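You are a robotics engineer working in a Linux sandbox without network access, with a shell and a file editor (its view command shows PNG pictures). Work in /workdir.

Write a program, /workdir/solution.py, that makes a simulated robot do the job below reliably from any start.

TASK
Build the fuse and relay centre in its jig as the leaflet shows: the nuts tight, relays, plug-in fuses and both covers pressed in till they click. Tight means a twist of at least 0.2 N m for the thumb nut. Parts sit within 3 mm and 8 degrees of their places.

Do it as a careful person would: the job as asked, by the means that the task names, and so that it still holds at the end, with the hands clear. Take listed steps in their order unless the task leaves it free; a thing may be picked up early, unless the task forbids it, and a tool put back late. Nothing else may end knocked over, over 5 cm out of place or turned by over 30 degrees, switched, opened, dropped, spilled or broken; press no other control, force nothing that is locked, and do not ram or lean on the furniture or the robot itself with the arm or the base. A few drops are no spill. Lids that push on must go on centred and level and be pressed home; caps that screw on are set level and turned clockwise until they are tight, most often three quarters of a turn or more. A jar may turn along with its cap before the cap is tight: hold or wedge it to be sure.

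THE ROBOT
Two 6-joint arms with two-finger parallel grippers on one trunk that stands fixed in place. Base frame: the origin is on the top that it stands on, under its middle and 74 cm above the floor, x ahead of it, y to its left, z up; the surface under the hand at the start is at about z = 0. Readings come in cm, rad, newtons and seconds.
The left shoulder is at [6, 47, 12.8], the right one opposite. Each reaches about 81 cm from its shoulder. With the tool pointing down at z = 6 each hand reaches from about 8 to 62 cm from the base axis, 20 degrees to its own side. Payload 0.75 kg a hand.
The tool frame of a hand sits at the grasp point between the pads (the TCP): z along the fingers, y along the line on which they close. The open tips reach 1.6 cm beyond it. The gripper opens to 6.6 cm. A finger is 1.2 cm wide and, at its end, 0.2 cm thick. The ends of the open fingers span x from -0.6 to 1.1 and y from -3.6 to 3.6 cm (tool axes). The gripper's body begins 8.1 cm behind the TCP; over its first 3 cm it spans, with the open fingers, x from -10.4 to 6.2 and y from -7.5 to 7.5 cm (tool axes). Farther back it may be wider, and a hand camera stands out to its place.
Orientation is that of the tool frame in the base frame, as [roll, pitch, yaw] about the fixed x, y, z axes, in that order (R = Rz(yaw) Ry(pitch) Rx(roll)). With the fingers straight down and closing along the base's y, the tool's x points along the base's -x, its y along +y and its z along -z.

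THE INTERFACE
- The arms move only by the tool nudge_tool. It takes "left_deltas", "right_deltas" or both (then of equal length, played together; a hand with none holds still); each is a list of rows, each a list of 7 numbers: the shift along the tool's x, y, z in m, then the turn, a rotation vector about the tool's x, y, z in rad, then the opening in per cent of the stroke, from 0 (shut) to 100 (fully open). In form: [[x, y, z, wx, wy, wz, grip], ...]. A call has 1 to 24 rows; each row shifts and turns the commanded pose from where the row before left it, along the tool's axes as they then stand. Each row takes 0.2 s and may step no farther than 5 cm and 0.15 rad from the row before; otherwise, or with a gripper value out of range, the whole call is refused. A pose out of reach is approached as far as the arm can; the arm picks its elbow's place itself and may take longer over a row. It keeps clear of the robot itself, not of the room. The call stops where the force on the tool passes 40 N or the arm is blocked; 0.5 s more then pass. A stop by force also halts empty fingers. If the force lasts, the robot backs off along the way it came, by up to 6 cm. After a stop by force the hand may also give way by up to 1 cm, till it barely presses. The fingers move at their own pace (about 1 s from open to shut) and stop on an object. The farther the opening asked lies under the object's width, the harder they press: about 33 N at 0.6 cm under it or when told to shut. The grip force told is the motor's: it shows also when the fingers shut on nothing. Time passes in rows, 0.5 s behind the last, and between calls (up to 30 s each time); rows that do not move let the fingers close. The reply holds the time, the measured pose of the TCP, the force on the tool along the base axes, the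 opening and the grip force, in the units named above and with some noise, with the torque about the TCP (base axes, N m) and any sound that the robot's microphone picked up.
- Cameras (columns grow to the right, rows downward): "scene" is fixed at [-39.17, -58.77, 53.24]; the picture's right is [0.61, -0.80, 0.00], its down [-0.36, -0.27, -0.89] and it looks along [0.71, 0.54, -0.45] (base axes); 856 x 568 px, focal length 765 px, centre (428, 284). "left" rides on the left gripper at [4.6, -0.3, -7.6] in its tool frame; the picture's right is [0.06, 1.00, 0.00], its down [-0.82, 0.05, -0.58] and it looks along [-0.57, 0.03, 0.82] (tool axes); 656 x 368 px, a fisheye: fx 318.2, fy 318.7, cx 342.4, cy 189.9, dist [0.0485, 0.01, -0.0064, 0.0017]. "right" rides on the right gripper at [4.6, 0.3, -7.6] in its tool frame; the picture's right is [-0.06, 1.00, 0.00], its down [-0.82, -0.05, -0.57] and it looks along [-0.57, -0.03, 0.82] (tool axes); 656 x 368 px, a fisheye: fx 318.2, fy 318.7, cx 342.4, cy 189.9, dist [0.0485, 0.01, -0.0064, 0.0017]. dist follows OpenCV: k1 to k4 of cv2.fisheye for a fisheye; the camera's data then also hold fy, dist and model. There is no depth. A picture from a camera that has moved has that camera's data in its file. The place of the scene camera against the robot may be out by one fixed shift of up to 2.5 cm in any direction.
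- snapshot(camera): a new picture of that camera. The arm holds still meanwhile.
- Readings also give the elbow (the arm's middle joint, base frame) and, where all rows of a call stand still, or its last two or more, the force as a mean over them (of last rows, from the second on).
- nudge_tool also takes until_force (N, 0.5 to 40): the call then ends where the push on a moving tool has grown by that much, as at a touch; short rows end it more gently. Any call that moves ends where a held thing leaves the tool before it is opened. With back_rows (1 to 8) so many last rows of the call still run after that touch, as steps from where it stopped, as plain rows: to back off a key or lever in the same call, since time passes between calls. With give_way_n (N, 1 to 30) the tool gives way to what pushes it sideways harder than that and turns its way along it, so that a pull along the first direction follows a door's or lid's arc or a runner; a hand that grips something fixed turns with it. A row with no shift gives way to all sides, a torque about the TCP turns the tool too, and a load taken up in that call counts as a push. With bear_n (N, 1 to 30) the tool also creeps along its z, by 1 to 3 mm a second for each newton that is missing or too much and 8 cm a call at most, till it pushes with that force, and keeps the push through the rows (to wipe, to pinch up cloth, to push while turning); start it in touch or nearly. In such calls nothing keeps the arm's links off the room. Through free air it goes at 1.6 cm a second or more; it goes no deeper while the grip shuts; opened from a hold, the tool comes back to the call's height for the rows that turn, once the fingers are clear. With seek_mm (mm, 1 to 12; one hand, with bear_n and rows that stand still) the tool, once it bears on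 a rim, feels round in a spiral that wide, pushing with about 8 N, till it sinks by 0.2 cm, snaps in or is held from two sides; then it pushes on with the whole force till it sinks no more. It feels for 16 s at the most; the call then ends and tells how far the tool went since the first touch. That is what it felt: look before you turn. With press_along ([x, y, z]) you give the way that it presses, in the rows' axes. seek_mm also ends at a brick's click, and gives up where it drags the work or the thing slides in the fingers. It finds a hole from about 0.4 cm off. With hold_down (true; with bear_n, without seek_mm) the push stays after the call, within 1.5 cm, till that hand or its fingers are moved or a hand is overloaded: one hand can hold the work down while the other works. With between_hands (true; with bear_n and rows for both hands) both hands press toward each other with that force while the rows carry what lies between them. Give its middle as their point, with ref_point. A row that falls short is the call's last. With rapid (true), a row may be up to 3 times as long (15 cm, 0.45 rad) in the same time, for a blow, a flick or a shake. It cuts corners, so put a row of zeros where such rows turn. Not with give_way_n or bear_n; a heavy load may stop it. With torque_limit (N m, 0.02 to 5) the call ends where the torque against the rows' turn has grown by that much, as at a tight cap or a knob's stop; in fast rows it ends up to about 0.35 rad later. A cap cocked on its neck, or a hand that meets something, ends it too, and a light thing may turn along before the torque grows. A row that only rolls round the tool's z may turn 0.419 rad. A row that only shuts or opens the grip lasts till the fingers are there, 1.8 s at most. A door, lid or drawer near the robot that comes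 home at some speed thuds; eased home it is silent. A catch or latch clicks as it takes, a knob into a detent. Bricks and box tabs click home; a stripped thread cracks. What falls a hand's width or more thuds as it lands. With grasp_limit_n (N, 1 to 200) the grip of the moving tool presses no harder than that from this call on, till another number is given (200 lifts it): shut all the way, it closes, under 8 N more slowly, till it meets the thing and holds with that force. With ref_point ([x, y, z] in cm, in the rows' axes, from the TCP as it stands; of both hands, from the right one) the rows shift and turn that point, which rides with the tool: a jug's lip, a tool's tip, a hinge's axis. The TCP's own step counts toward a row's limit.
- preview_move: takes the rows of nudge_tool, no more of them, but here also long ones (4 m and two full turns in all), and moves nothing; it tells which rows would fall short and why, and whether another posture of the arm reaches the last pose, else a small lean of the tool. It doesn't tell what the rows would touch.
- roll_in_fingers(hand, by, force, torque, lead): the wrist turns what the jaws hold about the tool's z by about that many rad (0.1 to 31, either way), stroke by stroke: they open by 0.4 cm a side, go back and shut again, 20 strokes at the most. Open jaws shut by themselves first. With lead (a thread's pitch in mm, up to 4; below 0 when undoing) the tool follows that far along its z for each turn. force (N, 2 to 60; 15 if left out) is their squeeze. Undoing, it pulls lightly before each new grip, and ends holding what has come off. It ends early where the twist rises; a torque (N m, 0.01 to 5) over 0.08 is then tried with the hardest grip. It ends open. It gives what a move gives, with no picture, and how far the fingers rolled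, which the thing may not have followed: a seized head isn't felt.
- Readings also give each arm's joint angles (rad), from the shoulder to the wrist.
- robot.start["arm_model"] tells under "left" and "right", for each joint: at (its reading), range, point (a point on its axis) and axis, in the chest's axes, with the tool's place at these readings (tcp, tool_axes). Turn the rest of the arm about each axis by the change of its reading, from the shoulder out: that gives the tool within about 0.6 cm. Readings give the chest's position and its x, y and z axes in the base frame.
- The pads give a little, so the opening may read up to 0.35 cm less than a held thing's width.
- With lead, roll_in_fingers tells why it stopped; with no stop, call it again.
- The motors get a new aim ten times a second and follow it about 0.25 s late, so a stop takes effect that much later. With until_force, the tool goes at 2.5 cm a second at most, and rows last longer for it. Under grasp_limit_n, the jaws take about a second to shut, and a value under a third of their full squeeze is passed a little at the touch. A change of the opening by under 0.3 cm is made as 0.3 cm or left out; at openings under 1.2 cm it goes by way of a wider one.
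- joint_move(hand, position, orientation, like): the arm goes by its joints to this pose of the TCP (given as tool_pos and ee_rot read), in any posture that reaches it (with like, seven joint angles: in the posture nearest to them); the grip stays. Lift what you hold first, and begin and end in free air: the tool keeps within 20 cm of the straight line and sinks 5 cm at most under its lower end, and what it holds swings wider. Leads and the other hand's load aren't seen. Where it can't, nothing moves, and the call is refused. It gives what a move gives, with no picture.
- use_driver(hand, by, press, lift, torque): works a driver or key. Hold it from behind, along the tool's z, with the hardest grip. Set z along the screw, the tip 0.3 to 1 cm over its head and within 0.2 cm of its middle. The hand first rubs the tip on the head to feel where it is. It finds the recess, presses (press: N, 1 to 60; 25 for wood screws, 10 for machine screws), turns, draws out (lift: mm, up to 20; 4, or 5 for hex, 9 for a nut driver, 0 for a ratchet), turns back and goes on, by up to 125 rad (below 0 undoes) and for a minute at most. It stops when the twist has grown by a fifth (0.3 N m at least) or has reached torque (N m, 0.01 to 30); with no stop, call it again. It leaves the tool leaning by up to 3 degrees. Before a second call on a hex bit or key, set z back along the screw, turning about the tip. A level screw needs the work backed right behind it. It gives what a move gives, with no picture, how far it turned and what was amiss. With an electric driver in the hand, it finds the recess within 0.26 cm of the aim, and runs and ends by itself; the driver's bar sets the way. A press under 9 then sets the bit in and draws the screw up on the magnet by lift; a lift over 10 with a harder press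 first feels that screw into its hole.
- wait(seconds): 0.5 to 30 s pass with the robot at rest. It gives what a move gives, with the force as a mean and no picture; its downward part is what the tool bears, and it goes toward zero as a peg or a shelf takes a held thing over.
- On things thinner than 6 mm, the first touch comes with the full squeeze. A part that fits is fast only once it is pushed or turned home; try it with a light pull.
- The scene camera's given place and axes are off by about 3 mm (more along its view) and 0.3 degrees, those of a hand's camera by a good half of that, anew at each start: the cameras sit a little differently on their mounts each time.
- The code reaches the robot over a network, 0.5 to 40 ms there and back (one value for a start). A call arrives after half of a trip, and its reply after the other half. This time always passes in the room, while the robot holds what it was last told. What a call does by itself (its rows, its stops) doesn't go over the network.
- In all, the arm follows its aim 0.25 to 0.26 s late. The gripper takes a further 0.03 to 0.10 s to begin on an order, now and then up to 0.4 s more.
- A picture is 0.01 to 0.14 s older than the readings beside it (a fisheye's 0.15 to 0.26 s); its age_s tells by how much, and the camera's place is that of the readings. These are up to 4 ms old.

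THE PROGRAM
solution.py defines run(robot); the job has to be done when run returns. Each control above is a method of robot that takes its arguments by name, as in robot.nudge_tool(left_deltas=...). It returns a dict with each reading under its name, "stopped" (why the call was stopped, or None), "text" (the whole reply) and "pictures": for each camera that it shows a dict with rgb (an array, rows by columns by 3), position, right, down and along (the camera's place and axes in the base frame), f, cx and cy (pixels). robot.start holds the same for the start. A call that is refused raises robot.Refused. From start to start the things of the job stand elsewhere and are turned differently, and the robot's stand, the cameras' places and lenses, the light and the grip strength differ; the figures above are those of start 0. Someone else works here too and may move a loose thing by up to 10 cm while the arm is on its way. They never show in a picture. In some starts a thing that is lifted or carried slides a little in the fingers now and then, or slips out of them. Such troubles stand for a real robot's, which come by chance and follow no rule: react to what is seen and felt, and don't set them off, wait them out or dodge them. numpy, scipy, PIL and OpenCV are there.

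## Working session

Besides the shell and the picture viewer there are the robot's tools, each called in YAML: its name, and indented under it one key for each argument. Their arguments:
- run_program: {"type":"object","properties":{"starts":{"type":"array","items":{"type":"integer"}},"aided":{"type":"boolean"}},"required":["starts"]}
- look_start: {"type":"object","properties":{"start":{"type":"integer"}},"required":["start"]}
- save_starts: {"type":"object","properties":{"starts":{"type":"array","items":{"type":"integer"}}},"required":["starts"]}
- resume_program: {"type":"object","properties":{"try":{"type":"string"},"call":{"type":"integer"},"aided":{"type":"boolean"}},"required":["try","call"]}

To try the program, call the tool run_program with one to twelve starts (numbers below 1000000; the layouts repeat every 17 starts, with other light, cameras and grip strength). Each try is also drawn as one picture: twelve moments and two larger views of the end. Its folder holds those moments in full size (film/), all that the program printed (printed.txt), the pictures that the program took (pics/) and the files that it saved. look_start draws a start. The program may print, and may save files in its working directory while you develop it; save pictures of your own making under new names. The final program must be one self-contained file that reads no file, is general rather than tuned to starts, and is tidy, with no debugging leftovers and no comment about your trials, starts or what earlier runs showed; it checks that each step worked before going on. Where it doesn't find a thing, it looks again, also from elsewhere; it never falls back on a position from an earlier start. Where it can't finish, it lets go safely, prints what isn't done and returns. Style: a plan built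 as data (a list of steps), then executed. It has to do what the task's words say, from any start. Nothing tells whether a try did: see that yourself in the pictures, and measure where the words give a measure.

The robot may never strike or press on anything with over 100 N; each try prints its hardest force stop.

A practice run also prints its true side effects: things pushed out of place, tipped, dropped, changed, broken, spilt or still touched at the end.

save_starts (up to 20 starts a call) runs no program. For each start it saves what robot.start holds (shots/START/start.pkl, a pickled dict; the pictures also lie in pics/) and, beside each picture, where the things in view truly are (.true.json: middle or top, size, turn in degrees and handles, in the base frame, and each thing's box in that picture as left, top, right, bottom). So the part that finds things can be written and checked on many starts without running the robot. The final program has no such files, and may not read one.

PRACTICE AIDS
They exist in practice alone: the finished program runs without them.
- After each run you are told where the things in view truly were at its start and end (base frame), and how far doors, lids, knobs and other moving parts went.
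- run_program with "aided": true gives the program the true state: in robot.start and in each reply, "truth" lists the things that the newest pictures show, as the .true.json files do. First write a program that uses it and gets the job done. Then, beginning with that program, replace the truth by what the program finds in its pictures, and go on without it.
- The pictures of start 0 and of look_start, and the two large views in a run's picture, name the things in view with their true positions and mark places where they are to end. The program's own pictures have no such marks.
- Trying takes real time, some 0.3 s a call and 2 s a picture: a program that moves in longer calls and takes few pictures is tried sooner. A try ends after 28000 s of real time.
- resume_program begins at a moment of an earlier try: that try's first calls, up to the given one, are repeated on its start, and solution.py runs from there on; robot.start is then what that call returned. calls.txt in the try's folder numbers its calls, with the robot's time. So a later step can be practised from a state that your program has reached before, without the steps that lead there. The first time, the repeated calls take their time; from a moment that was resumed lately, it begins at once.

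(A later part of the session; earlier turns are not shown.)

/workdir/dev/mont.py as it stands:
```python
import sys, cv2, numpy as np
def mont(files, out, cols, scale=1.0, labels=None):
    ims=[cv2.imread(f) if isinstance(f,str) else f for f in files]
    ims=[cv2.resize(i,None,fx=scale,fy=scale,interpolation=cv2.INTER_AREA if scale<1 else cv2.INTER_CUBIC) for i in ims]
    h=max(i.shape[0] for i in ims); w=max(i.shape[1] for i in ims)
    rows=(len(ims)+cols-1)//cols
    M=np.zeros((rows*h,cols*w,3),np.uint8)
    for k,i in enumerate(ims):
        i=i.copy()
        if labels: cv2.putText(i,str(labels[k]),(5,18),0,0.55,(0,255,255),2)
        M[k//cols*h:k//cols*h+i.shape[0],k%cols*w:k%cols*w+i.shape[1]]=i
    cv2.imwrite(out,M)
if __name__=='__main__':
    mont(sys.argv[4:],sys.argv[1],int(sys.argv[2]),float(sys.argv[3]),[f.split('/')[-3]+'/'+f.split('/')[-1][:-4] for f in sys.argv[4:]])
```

View /workdir/tmp/a.png

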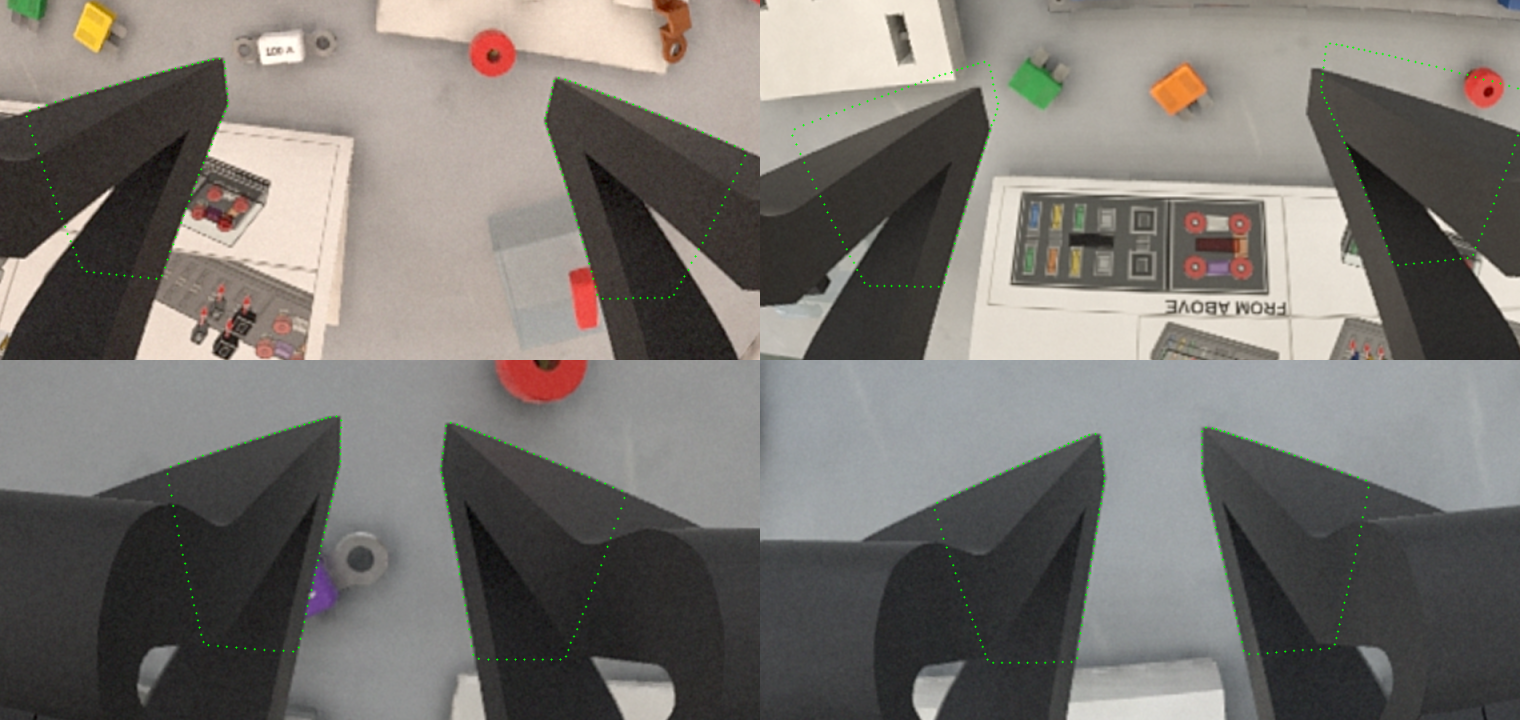

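```bash
cd /workdir; ls; wc -l src/*.py dev/*.py exp/*.py; ls runs data
```

```text
data
dev
exp
pics
runs
shots
solution.py
src
start0
tmp
  162 src/10_geom.py
   98 src/20_view.py
  250 src/30_shapes.py
   51 dev/armfit.py
   34 dev/ba.py
   68 dev/ba0.py
    8 dev/build.py
   14 dev/mont.py
   38 dev/mos.py
  514 dev/sol.py
   53 dev/util.py
   53 exp/collect1.py
   41 exp/collect2.py
   27 exp/rec.py
 1411 total
data:
armD.pkl
ba0.pkl

runs:
002_start1
003_start0
004_start0
005_start0
005_start17
005_start34
005_start4
006_start17
```

```bash
cd /workdir; cat src/10_geom.py src/20_view.py
```

```text
import copy
import math

import cv2
import numpy as np
from scipy import ndimage
from scipy.spatial.transform import Rotation

# Lengths are in cm, angles in rad, poses are 4 x 4 matrices.
DEG = math.pi / 180
UP = np.array([0.0, 0.0, 1.0])


# ---------------------------------------------------------------- geometry

def shift(x=0.0, y=0.0, z=0.0):
    pose = np.eye(4)
    pose[:3, 3] = x, y, z
    return pose


def _about(i, j, angle):
    pose = np.eye(4)
    pose[i, i] = pose[j, j] = math.cos(angle)
    pose[j, i] = math.sin(angle)
    pose[i, j] = -pose[j, i]
    return pose


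def rot_x(angle):
    return _about(1, 2, angle)


def rot_y(angle):
    return _about(2, 0, angle)


def rot_z(angle):
    return _about(0, 1, angle)


def make_pose(rotation, position):
    pose = np.eye(4)
    pose[:3, :3] = rotation[:3, :3]
    pose[:3, 3] = position
    return pose


def inv(pose):
    return make_pose(pose[:3, :3].T, -pose[:3, :3].T @ pose[:3, 3])


def apply(pose, points):
    return np.asarray(points, float) @ pose[:3, :3].T + pose[:3, 3]


def from_twist(twist):
    """The pose that a shift (first three numbers) and a rotation vector (last three) give."""
    return make_pose(cv2.Rodrigues(np.asarray(twist[3:], float))[0], twist[:3])


def to_twist(pose):
    return np.concatenate([pose[:3, 3], Rotation.from_matrix(pose[:3, :3]).as_rotvec()])


def between(a, b, share):
    return a @ from_twist(to_twist(inv(a) @ b) * share)


def raised(pose, height):
    return shift(z=height) @ pose


def unit(vector):
    vector = np.asarray(vector, float)
    return vector / (np.linalg.norm(vector, axis=-1, keepdims=True) + 1e-12)


def norm(vector):
    return float(np.linalg.norm(vector))


def wrap(angle):
    return (angle + math.pi) % (2 * math.pi) - math.pi


def heading(vector):
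    return math.atan2(vector[1], vector[0])


def angle_between(a, b):
    return math.acos(float(np.clip(unit(a) @ unit(b), -1, 1)))


def tool_down(position, yaw=0.0, tilt=0.0):
    """Fingers down, the camera looking toward yaw; a positive tilt swings the fingers that way too."""
    return shift(*position) @ rot_z(yaw) @ rot_y(math.pi - tilt)


class Kinematics:
    """A six-joint arm with a spherical wrist, sized from the robot's own arm model."""

    def __init__(self, model, chest):
        points = np.array(model["point"]) + chest
        self.shoulder = points[1]
        upper = points[3] - points[1]
        self.upper = norm(upper)
        self.bend = math.atan2(norm(upper[:2]), upper[2]) - model["at"][1]
        self.bend = min(self.bend, -math.atan2(norm(upper[:2]), upper[2]) - model["at"][1], key=lambda b: abs(b - 0.2))
        self.fore = norm(points[5] - points[3])
        self.hand = norm(np.array(model["tcp"]) + chest - points[5])
        self.mirror = 1.0 if model["axis"][0][2] > 0 else -1.0
        self.limits = np.delete(np.array(model["range"]), 2, axis=0)

    def from_reading(self, angles):
        return np.delete(np.array(angles, float), 2) * [self.mirror, 1, 1, self.mirror, 1, self.mirror]

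    def to_reading(self, q):
        return np.insert(q * [self.mirror, 1, 1, self.mirror, 1, self.mirror], 2, 0.0).tolist()

    def frames(self, q):
        """The frames of the six joints, and last that of the tool."""
        waist = shift(*self.shoulder) @ rot_z(q[0])
        shoulder = waist @ rot_y(q[1])
        elbow = shoulder @ shift(self.upper * math.sin(self.bend), 0, self.upper * math.cos(self.bend)) @ rot_y(q[2])
        forearm = elbow @ shift(z=self.fore) @ rot_z(q[3])
        wrist = forearm @ rot_y(q[4])
        flange = wrist @ rot_z(q[5])
        return waist, shoulder, elbow, forearm, wrist, flange, flange @ shift(z=self.hand)

    def forward(self, q):
        return self.frames(q)[-1]

    def jacobian(self, q):
        """The tool's shift and turn in the base frame for a turn of each joint."""
        frames = self.frames(q)
        axes = np.array([frame[:3, k] for frame, k in zip(frames, (2, 1, 1, 2, 1, 2))])
        arms = np.array([frames[-1][:3, 3] - frame[:3, 3] for frame in frames[:6]])
        return np.vstack([np.cross(axes, arms).T, axes.T])

    def inverse(self, pose, near=None):
        """The elbow-up joint angles for a pose, or None; the wrist bends down unless near tells otherwise."""
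        wrist = pose[:3, 3] - self.hand * pose[:3, 2] - self.shoulder
        reach = norm(wrist)
        cosine = (reach ** 2 - self.upper ** 2 - self.fore ** 2) / (2 * self.upper * self.fore)
        if abs(cosine) > 1:
            return None
        fold = math.acos(cosine)
        waist = heading(wrist)
        lean = math.atan2(math.hypot(*wrist[:2]), wrist[2])
        lean -= math.atan2(self.fore * math.sin(fold), self.upper + self.fore * cosine)
        rest = (rot_z(waist) @ rot_y(lean + fold))[:3, :3].T @ pose[:3, :3]
        q = np.array([waist, lean - self.bend, fold + self.bend, math.atan2(rest[1, 2], rest[0, 2]),
                      math.acos(np.clip(rest[2, 2], -1, 1)), math.atan2(rest[2, 1], -rest[2, 0])])
        if near is not None:
            if abs(wrap(q[3] - near[3])) > math.pi / 2 and q[4] < 0.5:
                q[3:] = q[3] + math.pi, -q[4], q[5] + math.pi
            q = near + wrap(q - near)
        return q

    def margin(self, q):
        return float(np.min(np.minimum(q - self.limits[:, 0], self.limits[:, 1] - q)))
# ---------------------------------------------------------------- pictures

class View:
    """One picture with its lens; pose is the camera's place, with x right, y down and z along."""

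    def __init__(self, data):
        self.rgb = np.asarray(data["rgb"])
        self.height, self.width = self.rgb.shape[:2]
        self.focal = np.array([data["f"], data.get("fy", data["f"])], float)
        self.centre = np.array([data["cx"], data["cy"]], float) - 0.5
        self.dist = np.array(data["dist"], float) if data.get("model") == "fisheye" else None
        u, _, vt = np.linalg.svd(np.array([data["right"], data["down"], data["along"]], float).T)
        self.read_pose = make_pose(u @ vt, data["position"])
        self.pose = self.read_pose.copy()
        self.free = np.ones((self.height, self.width), np.uint8)
        if self.dist is not None:
            rows, columns = np.ogrid[:self.height, :self.width]
            self.free[np.hypot(columns - self.centre[0], rows - self.centre[1]) > 1.12 * self.focal[0]] = 0
        self.in_lens = self.free.copy()
        self.image = self._balanced()
        self.grey = self.image.mean(2)

    def _balanced(self):
        """The picture without its colour cast, judged by its large, nearly grey parts."""
        pixels = self.rgb[::4, ::4].reshape(-1, 3).astype(np.float32) + 1
        level = pixels.mean(1)
        greyish = (np.ptp(pixels, axis=1) < 0.35 * level) & (level > 45) & (pixels.max(1) < 245)
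        cast = np.median(pixels[greyish] / level[greyish, None], axis=0) if greyish.sum() > 200 else np.ones(3)
        return self.rgb.astype(np.float32) / cast.astype(np.float32)

    def _warp(self, theta):
        t2, k = theta * theta, self.dist
        return theta * (1 + t2 * (k[0] + t2 * (k[1] + t2 * (k[2] + t2 * k[3]))))

    def lens(self, points):
        """Pixels of points given in the camera's frame."""
        flat, depth = points[..., :2], points[..., 2]
        if self.dist is None:
            return flat / np.maximum(depth, 1e-3)[..., None] * self.focal + self.centre
        radius = np.sqrt(flat[..., 0] ** 2 + flat[..., 1] ** 2) + 1e-9
        return flat * (self._warp(np.arctan2(radius, depth)) / radius)[..., None] * self.focal + self.centre

    def project(self, points):
        return self.lens(apply(inv(self.pose), points))

    def rays(self, pixels):
        flat = (np.asarray(pixels, float) - self.centre) / self.focal
        if self.dist is None:
            return unit(np.concatenate([flat, np.ones_like(flat[..., :1])], -1)) @ self.pose[:3, :3].T
        radius = np.linalg.norm(flat, axis=-1, keepdims=True) + 1e-9
        grid = np.linspace(0, 1.5, 300)
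        theta = np.interp(radius, self._warp(grid), grid)
        return np.concatenate([flat / radius * np.sin(theta), np.cos(theta)], -1) @ self.pose[:3, :3].T

    def on_level(self, pixels, height):
        rays = self.rays(pixels)
        return self.pose[:3, 3] + rays * ((height - self.pose[2, 3]) / np.minimum(rays[..., 2:], -1e-3))

    def inside(self, pixels, margin=2):
        return ((pixels[..., 0] > margin) & (pixels[..., 0] < self.width - 1 - margin)
                & (pixels[..., 1] > margin) & (pixels[..., 1] < self.height - 1 - margin))

    def shows(self, pixels):
        columns = np.clip(pixels[..., 0], 0, self.width - 1).astype(int)
        rows = np.clip(pixels[..., 1], 0, self.height - 1).astype(int)
        return self.inside(pixels) & (self.free[rows, columns] > 0)

    def cover(self, solids):
        """A mask of the pixels that these solids fill."""
        mask = np.zeros((self.height, self.width), np.uint8)
        for solid in solids:
            n = solid.sides
            faces = [list(range(n)), list(range(n, 2 * n))] + [[i, (i + 1) % n, n + (i + 1) % n, n + i] for i in range(n)]
            shares = np.linspace(0, 1, 6 if n <= 6 else 2)[:-1, None]
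            for face in faces:
                corners = solid.corners[face]
                ring = (corners[:, None] + (np.roll(corners, -1, 0) - corners)[:, None] * shares).reshape(-1, 3)
                cv2.fillPoly(mask, [np.int32(np.clip(self.project(ring), -3000, 3000) * 8)], 1, shift=3)
        return mask

    def unmasked(self):
        other = copy.copy(self)
        other.free = self.in_lens
        return other


def sample(image, pixels):
    """The image's values at these pixels, for an array of pixels of any shape."""
    flat = pixels.reshape(-1, 2).astype(np.float32)
    count = len(flat)
    flat = np.concatenate([flat, np.zeros((256 - count % 256, 2), np.float32)]).reshape(-1, 256, 2)
    values = cv2.remap(image, flat, None, cv2.INTER_LINEAR, borderMode=cv2.BORDER_REPLICATE)
    return values.reshape((-1,) + image.shape[2:])[:count].reshape(pixels.shape[:-1] + image.shape[2:])


def level_grid(x_range, y_range, height, step):
    xs, ys = np.meshgrid(np.arange(*x_range, step), np.arange(*y_range, step), indexing="ij")
    return np.stack([xs, ys, np.full_like(xs, height)], -1)
```

```bash
cd /workdir; cat src/30_shapes.py; cat dev/util.py dev/build.py exp/rec.py
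```

```text
# ---------------------------------------------------------------- shapes

# How each paint shows at an outline: the mix of red, green and blue that is higher inside than outside.
PROBES = {
    "red": (1.0, -0.5, -0.5), "orange": (1.0, -0.1, -0.9), "copper": (1.3, -0.3, -1.0),
    "yellow": (0.5, 0.5, -1.0), "green": (-0.8, 1.2, -0.4), "blue": (-1.0, -0.1, 1.1),
    "purple": (0.4, -1.3, 0.9), "dark": (-0.5, -0.5, -0.5), "bright": (0.5, 0.5, 0.5), "plain": (0.0, 0.0, 0.0),
}


class Solid:
    """A convex prism over an outline that runs counterclockwise; its top may have another, parallel outline."""

    def __init__(self, outline, bottom, top, paint="plain", weight=1.0, top_outline=None):
        self.sides = len(outline)
        self.corners = np.vstack([np.c_[outline, np.full(self.sides, bottom)],
                                  np.c_[outline if top_outline is None else top_outline, np.full(self.sides, top)]])
        self.paint, self.weight = paint, weight

    def moved(self, pose):
        other = copy.copy(self)
        other.corners = apply(pose, self.corners)
        return other

    def planes(self):
        """Outward normals and distances of the side faces, then of the bottom and the top."""
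        low, high = self.corners[:self.sides], self.corners[self.sides:]
        normals = unit(np.cross(np.roll(low, -1, 0) - low, high - low))
        axis = unit(np.cross(low[1] - low[0], low[2] - low[1]))
        normals = np.vstack([normals, -axis, axis])
        return normals, np.sum(normals * np.vstack([low, low[0], high[0]]), 1)

    def edges(self):
        """Each edge's ends, the normals of its two faces, and whether it only shows as an outline."""
        normals, n = self.planes()[0], self.sides
        for i in range(n):
            j = (i + 1) % n
            yield self.corners[i], self.corners[j], normals[i], normals[n], False
            yield self.corners[n + i], self.corners[n + j], normals[i], normals[n + 1], False
            yield self.corners[j], self.corners[n + j], normals[i], normals[j], normals[i] @ normals[j] > 0.8


def span(extent):
    """A range; a single number is a size about zero."""
    return (-extent / 2, extent / 2) if np.isscalar(extent) else sorted(extent)


def rectangle(x, y):
    (x0, x1), (y0, y1) = span(x), span(y)
    return np.array([(x0, y0), (x1, y0), (x1, y1), (x0, y1)], float)


def block(x, y, z, paint="plain", weight=1.0):
    return Solid(rectangle(x, y), *span(z), paint, weight)


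def circle(x, y, radius, count=20):
    turns = np.arange(count) * 2 * math.pi / count
    return np.c_[x + radius * np.cos(turns), y + radius * np.sin(turns)]


def disc(x, y, radius, z, paint="plain", weight=1.0, top_radius=None):
    return Solid(circle(x, y, radius), *z, paint, weight, circle(x, y, top_radius or radius))


class Bodies:
    """Several solids, for asking what they hide and how far points are from them."""

    def __init__(self, solids=()):
        planes = [solid.planes() for solid in solids]
        self.normals = np.vstack([p[0] for p in planes] + [np.zeros((0, 3))])
        self.offsets = np.concatenate([p[1] for p in planes] + [np.zeros(0)])
        self.firsts = np.cumsum([0] + [len(p[1]) for p in planes])[:-1]

    def moved(self, pose, grow=0.0):
        other = copy.copy(self)
        other.normals = self.normals @ pose[:3, :3].T
        other.offsets = self.offsets + other.normals @ pose[:3, 3] + grow
        return other

    def distance(self, points):
        if not len(self.firsts):
            return np.full(len(points), 99.0)
        return np.maximum.reduceat(points @ self.normals.T - self.offsets, self.firsts, axis=1).min(1)

    def hide(self, points, eye):
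        if not len(self.firsts) or not len(points):
            return np.zeros(len(points), bool)
        start = points @ self.normals.T - self.offsets + 0.015
        fall = start - (self.normals @ eye - self.offsets + 0.015)
        crossing = start / np.where(np.abs(fall) < 1e-9, 1e-9, fall)
        enter = np.maximum.reduceat(np.where(fall >= 0, crossing, 0.0), self.firsts, axis=1)
        leave = np.minimum.reduceat(np.where(fall < 0, crossing, 1.0), self.firsts, axis=1)
        return (np.maximum(enter, 0.0) < leave).any(1)


class Shape:
    """A rigid thing as the cameras see it: solids, marks drawn on their faces, and printed labels.

    A mark is (outline, height, paint, facing); the paint tells how its inside differs from the face.
    A label is (x, y, z, half height, half width).
    """

    def __init__(self, solids, marks=(), labels=(), step=0.3):
        self.solids = list(solids)
        self.bodies = Bodies(self.solids)
        self.labels = np.array(labels, float).reshape(-1, 5)
        rows = []
        for solid in self.solids:
            if solid.weight > 0:
                rows += [(*edge, solid.corners.mean(0), solid.paint, solid.weight) for edge in solid.edges()]
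        for outline, height, paint, facing in marks:
            ring = np.c_[outline, np.full(len(outline), height)]
            for a, b in zip(ring, np.roll(ring, -1, 0)):
                rows.append((a, b, facing * UP, -facing * UP, None, ring.mean(0), paint, 1.0))
        counts = [max(1, round(norm(row[1] - row[0]) / step)) for row in rows]
        shares = np.concatenate([(np.arange(n) + 0.5) / n for n in counts] + [np.zeros(0)])[:, None]

        def column(values):
            return np.repeat(np.array(values), counts, axis=0)

        if rows:
            starts, ends = column([row[0] for row in rows]), column([row[1] for row in rows])
            self.points = starts + (ends - starts) * shares
            self.tangents = unit(ends - starts)
            self.faces = column([row[2:4] for row in rows])
            self.is_mark = column([row[4] is None for row in rows])
            self.is_smooth = column([bool(row[4]) for row in rows])
            self.middles = column([row[5] for row in rows])
            self.probes = column([PROBES[row[6]] for row in rows])
            lengths = column([min(1.0, norm(row[1] - row[0]) / step) for row in rows])
            self.weights = column([row[7] for row in rows]) * lengths

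    def at(self, pose):
        return [solid.moved(pose) for solid in self.solids]

    def seen_from(self, eye):
        """The edge points that show from a place in the shape's own frame, and which of them are outlines."""
        facing = np.einsum("nij,nj->ni", self.faces, unit(eye - self.points))
        outline = facing[:, 0] * facing[:, 1] < 0
        shown = np.where(self.is_mark, facing[:, 0] > 0.15, outline | ((facing.min(1) > 0.12) & ~self.is_smooth))
        index = np.flatnonzero(shown)
        index = index[~self.bodies.hide(self.points[index], eye)]
        return index, outline[index]


# ---------------------------------------------------------------- fitting shapes to pictures

def trace_edges(view, shape, pose, reach, hiders=()):
    """Looks across each visible edge for the picture's own edge.

    Gives the points, the directions looked in, how many pixels off each edge was found, its weight
    by the model and how clear it is (0 to 1).
    """
    eye = view.pose[:3, 3]
    index, outline = shape.seen_from(apply(inv(pose), eye))
    points = apply(pose, shape.points[index])
    pixels = view.project(points)
    keep = view.shows(pixels)
    for bodies in hiders:
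        keep[keep] = ~bodies.hide(points[keep], eye)
    index, outline, points, pixels = index[keep], outline[keep], points[keep], pixels[keep]
    along = view.project(points + 0.05 * shape.tangents[index] @ pose[:3, :3].T) - pixels
    foreshortening = np.linalg.norm(along, axis=1) / 0.05 * np.linalg.norm(points - eye, axis=1) / view.focal[0]
    along = unit(along)
    across = np.c_[-along[:, 1], along[:, 0]]
    inward = view.project(points + 0.02 * (apply(pose, shape.middles[index]) - points)) - pixels
    across *= np.where(np.sum(across * inward, 1) > 0, 1.0, -1.0)[:, None]
    steps = np.arange(-reach - 1.5, reach + 1.6, 0.5)
    grid = (pixels[:, None, None] + steps[None, :, None, None] * across[:, None, None]
            + np.array([-1.5, 0.0, 1.5])[None, None, :, None] * along[:, None, None])
    profile = sample(view.image, grid).mean(2)
    slope = ndimage.gaussian_filter1d(profile, 1.5, axis=1, order=1, mode="nearest")[:, 2:-2] * 2
    level = ndimage.uniform_filter1d(profile.mean(2), 7, axis=1, mode="nearest")[:, 2:-2]
    steps = steps[2:-2]
    probes = shape.probes[index] * outline[:, None]
    response = np.where(probes.any(1)[:, None], np.einsum("nsc,nc->ns", slope, probes), np.linalg.norm(slope, axis=2))
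    peaks = (response[:, 1:-1] >= response[:, :-2]) & (response[:, 1:-1] > response[:, 2:])
    strength = np.clip(response / (0.07 * level + 2.5), 0, None)[:, 1:-1]
    clarity = strength ** 2 / (1 + strength ** 2) * peaks
    best = np.argmax(clarity * np.exp(-0.5 * (steps[1:-1] / reach) ** 2), axis=1)
    rows = np.arange(len(best))
    before, top, after = (response[rows, best + k] for k in range(3))
    offsets = steps[best + 1] + 0.25 * np.clip((before - after) / np.minimum(before - 2 * top + after, -1e-6), -1, 1)
    weights = shape.weights[index] * np.where(outline, 1.0, 0.4) * np.minimum(foreshortening, 1.0)
    return points, across, offsets, weights, clarity[rows, best]


def trace_labels(view, shape, pose, hiders=()):
    """The same for white labels on a dark face, by their centres of brightness."""
    points, across, offsets = [], [], []
    for x, y, z, half_x, half_y in shape.labels:
        middle = np.array([x, y, z])
        window = level_grid((-half_x - 0.18, half_x + 0.181), (-half_y - 0.18, half_y + 0.181), 0.0, 0.06).reshape(-1, 3)
        window -= window.mean(0)
        probe = apply(pose, middle + window[::7])
        if not view.shows(view.project(probe)).all() or any(b.hide(probe, view.pose[:3, 3]).any() for b in hiders):
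            continue
        found = middle.copy()
        for _ in range(3):
            values = sample(view.grey, view.project(apply(pose, found + window)))
            low, high = np.percentile(values, (15, 97))
            ink = np.clip(values - low - 0.25 * (high - low), 0, None) + 1e-6
            found = found + ink @ window / ink.sum()
        spread = np.sqrt(ink @ window[:, :2] ** 2 / ink.sum()) / (half_x, half_y)
        if high > 1.7 * low and norm(found - middle) < 0.4 and np.all((spread > 0.45) & (spread < 0.78)):
            points += [apply(pose, middle)] * 2
            across += [(1.0, 0.0), (0.0, 1.0)]
            offsets += list(view.project(apply(pose, found)) - view.project(points[-1]))
    count = len(offsets)
    return np.reshape(points, (-1, 3)), np.reshape(across, (-1, 2)), np.array(offsets), np.full(count, 6.0), np.ones(count)


class Fit:
    """A fitted pose; score is the share of the visible edges found in place, seen is how much was visible."""

    def __init__(self, pose, score, seen, information):
        self.pose, self.score, self.seen, self.information = pose, score, seen, information


def fit_shape(views, shape, pose, frame, spread, reaches=(6, 4, 2.5, 2), hiders=(), start=None):
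    """Moves a shape onto its edges in the pictures. It may leave pose by about spread along and about frame's axes."""
    stiffness = np.diag(1 / np.square(spread))
    back = inv(frame)
    current = pose if start is None else start
    score, seen, information = 0.0, 0.0, stiffness
    for reach in reaches:
        jacobians, found = [], []
        for view in views:
            traces = [trace_edges(view, shape, current, reach, hiders), trace_labels(view, shape, current, hiders)]
            points, across, *rest = (np.concatenate(part) for part in zip(*traces))
            pixels = view.project(points)
            slopes = np.stack([np.sum((view.project(points + 0.01 * axis) - pixels) * across, 1) / 0.01
                               for axis in frame[:3, :3].T], 1)
            jacobians.append(np.hstack([slopes, np.cross(apply(back, points), slopes)]))
            found.append(rest)
        jacobian = np.vstack(jacobians)
        offsets, weights, clarity = (np.concatenate(part) for part in zip(*found))
        if len(offsets) < 6:
            return Fit(current, 0.0, 0.0, stiffness)
        gone = to_twist(back @ current @ inv(pose) @ frame)
        step = np.zeros(6)
        for width in np.linspace(reach, max(0.7, reach / 4), 5):
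            trust = weights * clarity / (1 + ((offsets - jacobian @ step) / width) ** 2) ** 2 / max(1.0, reach / 2) ** 2
            information = jacobian.T @ (jacobian * trust[:, None])
            step = np.linalg.solve(information + stiffness, jacobian.T @ (trust * offsets) - stiffness @ gone)
        current = frame @ from_twist(step) @ back @ current
        seen = float(weights.sum())
        score = float(weights @ (clarity * np.exp(-0.5 * (offsets - jacobian @ step) ** 2)) / (seen + 1e-6))
    return Fit(current, score, seen, information)
import pickle,sys,os,cv2,numpy as np
sys.path.insert(0,'/workdir/dev')
from mont import mont
np.set_printoptions(precision=3,suppress=True,linewidth=200)
def load(run):
    L=[]
    with open(f'{run}/log.pkl','rb') as f:
        while True:
            try: L.append(pickle.load(f))
            except Exception: break
    return L
def pic(run,n,cam,p):
    p=dict(p)
    f=f"{run}/{p['file']}" if 'file' in p else f"{run}/pics/{n:03d}_{cam}.png"
    p['rgb']=cv2.imread(f)[:,:,::-1].copy()
    return p
def gam(im,g=0.6): return (255*(im/255.)**g).astype(np.uint8)
def views(run,cams=('left','right')):
    from sol import View
    out=[];last=None
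    for n,name,kw,rep,dt in load(run):
        if 'left_tool_pos' in rep: last=rep
        if name=='snapshot' and kw['camera'] in cams:
            c=kw['camera']; v=View(pic(run,n,c,rep['pictures'][c])); v.n=n; v.hand=c; v.rep=last; v.truth=rep.get('truth'); v.run=run
            out.append(v)
    return out
def ortho(v,T,xr,yr,z,step,grid=True,g=0.7):
    from sol import level_grid,sample,apply
    G=level_grid(xr,yr,z,step); px=v.project(apply(T,G))
    im=sample(v.image,px)*v.inside(px)[...,None]
    return gridded(gam(im[:,:,::-1],g),xr,yr,step) if grid else im
def gridded(im,xr,yr,step,every=1):
    im=np.ascontiguousarray(im[::-1,::-1]); H,W=im.shape[:2]
    for x in range(int(np.ceil(xr[0])),int(xr[1])+1,every):
        r=int(round(H-1-(x-xr[0])/step)); cv2.putText(im,str(x),(0,r+4),0,0.4,(0,255,255),1)
        for y in range(int(np.ceil(yr[0])),int(yr[1])+1,every):
            c=int(round(W-1-(y-yr[0])/step)); cv2.circle(im,(c,r),1,(0,255,0),-1)
    for y in range(int(np.ceil(yr[0])),int(yr[1])+1,every):
        c=int(round(W-1-(y-yr[0])/step)); cv2.putText(im,str(y),(c-6,12),0,0.4,(0,255,255),1)
    return im
def draw(v,shape,pose,im=None,k=3,col=(0,255,0),hiders=()):
    from sol import apply,inv
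    if im is None: im=cv2.resize(gam(v.rgb[:,:,::-1].copy(),0.7),None,fx=k,fy=k,interpolation=cv2.INTER_CUBIC)
    idx,o=shape.seen_from(apply(inv(pose),v.pose[:3,3])); P=apply(pose,shape.points[idx]); px=v.project(P)
    keep=v.inside(px)
    for b in hiders: keep&=~b.hide(P,v.pose[:3,3])
    sh=v.shows(px)
    for p,s in zip(px[keep],sh[keep]): cv2.circle(im,(int((p[0]+.5)*k),int((p[1]+.5)*k)),1,col if s else (0,0,255),-1 if k>1 else 0)
    return im
def crop(im,px,k,r):
    H,W=im.shape[:2]; pad=cv2.copyMakeBorder(im,r*k,r*k,r*k,r*k,cv2.BORDER_CONSTANT)
    x,y=int(np.clip(px[0],0,W/k))*k,int(np.clip(px[1],0,H/k))*k
    return pad[y:y+2*r*k,x:x+2*r*k][::-1,::-1].copy()
import sys,glob
parts=sorted(glob.glob('/workdir/src/*.py'))
txt='\n\n'.join(open(p).read().rstrip('\n')+'\n' for p in parts)
for e in sys.argv[1:]:
    txt+='\n\n'+open(e).read()
open('/workdir/solution.py','w').write(txt)
open('/workdir/dev/sol.py','w').write('\n\n'.join(open(p).read().rstrip('\n')+'\n' for p in parts))
print(len(txt.splitlines()),'lines')
import pickle, time, os, sys
class Rec:
    """dev wrapper: logs each call and reply (pictures as jpg/png refs)"""
    def __init__(s, robot, keep=False):
        s.r=robot; s.Refused=robot.Refused; s.start=robot.start; s.n=0; s.keep=keep
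        s.f=open('log.pkl','wb'); s.dump('start',{},robot.start,0); s.t0=time.time()
    def dump(s,name,kw,rep,dt):
        rep=dict(rep); pics={}
        for c,p in rep.get('pictures',{}).items():
            p=dict(p); rgb=p.pop('rgb')
            if s.keep or name=='start':
                os.makedirs('im',exist_ok=True)
                p['file']=f'im/{s.n:04d}_{c}.png'; cv2.imwrite(p['file'],rgb[:,:,::-1])
            pics[c]=p
        rep['pictures']=pics
        pickle.dump((s.n,name,kw,rep,dt),s.f); s.f.flush()
    def note(s,what,**kw):
        pickle.dump((s.n,'note:'+what,kw,{},0),s.f); s.f.flush()
    def __getattr__(s,name):
        def call(**kw):
            t=time.time()
            try: rep=getattr(s.r,name)(**kw)
            except s.Refused as e:
                s.n+=1; s.dump(name,kw,{'refused':str(e)},time.time()-t); raise
            s.n+=1; s.dump(name,kw,rep,time.time()-t)
            return rep
        return call
```

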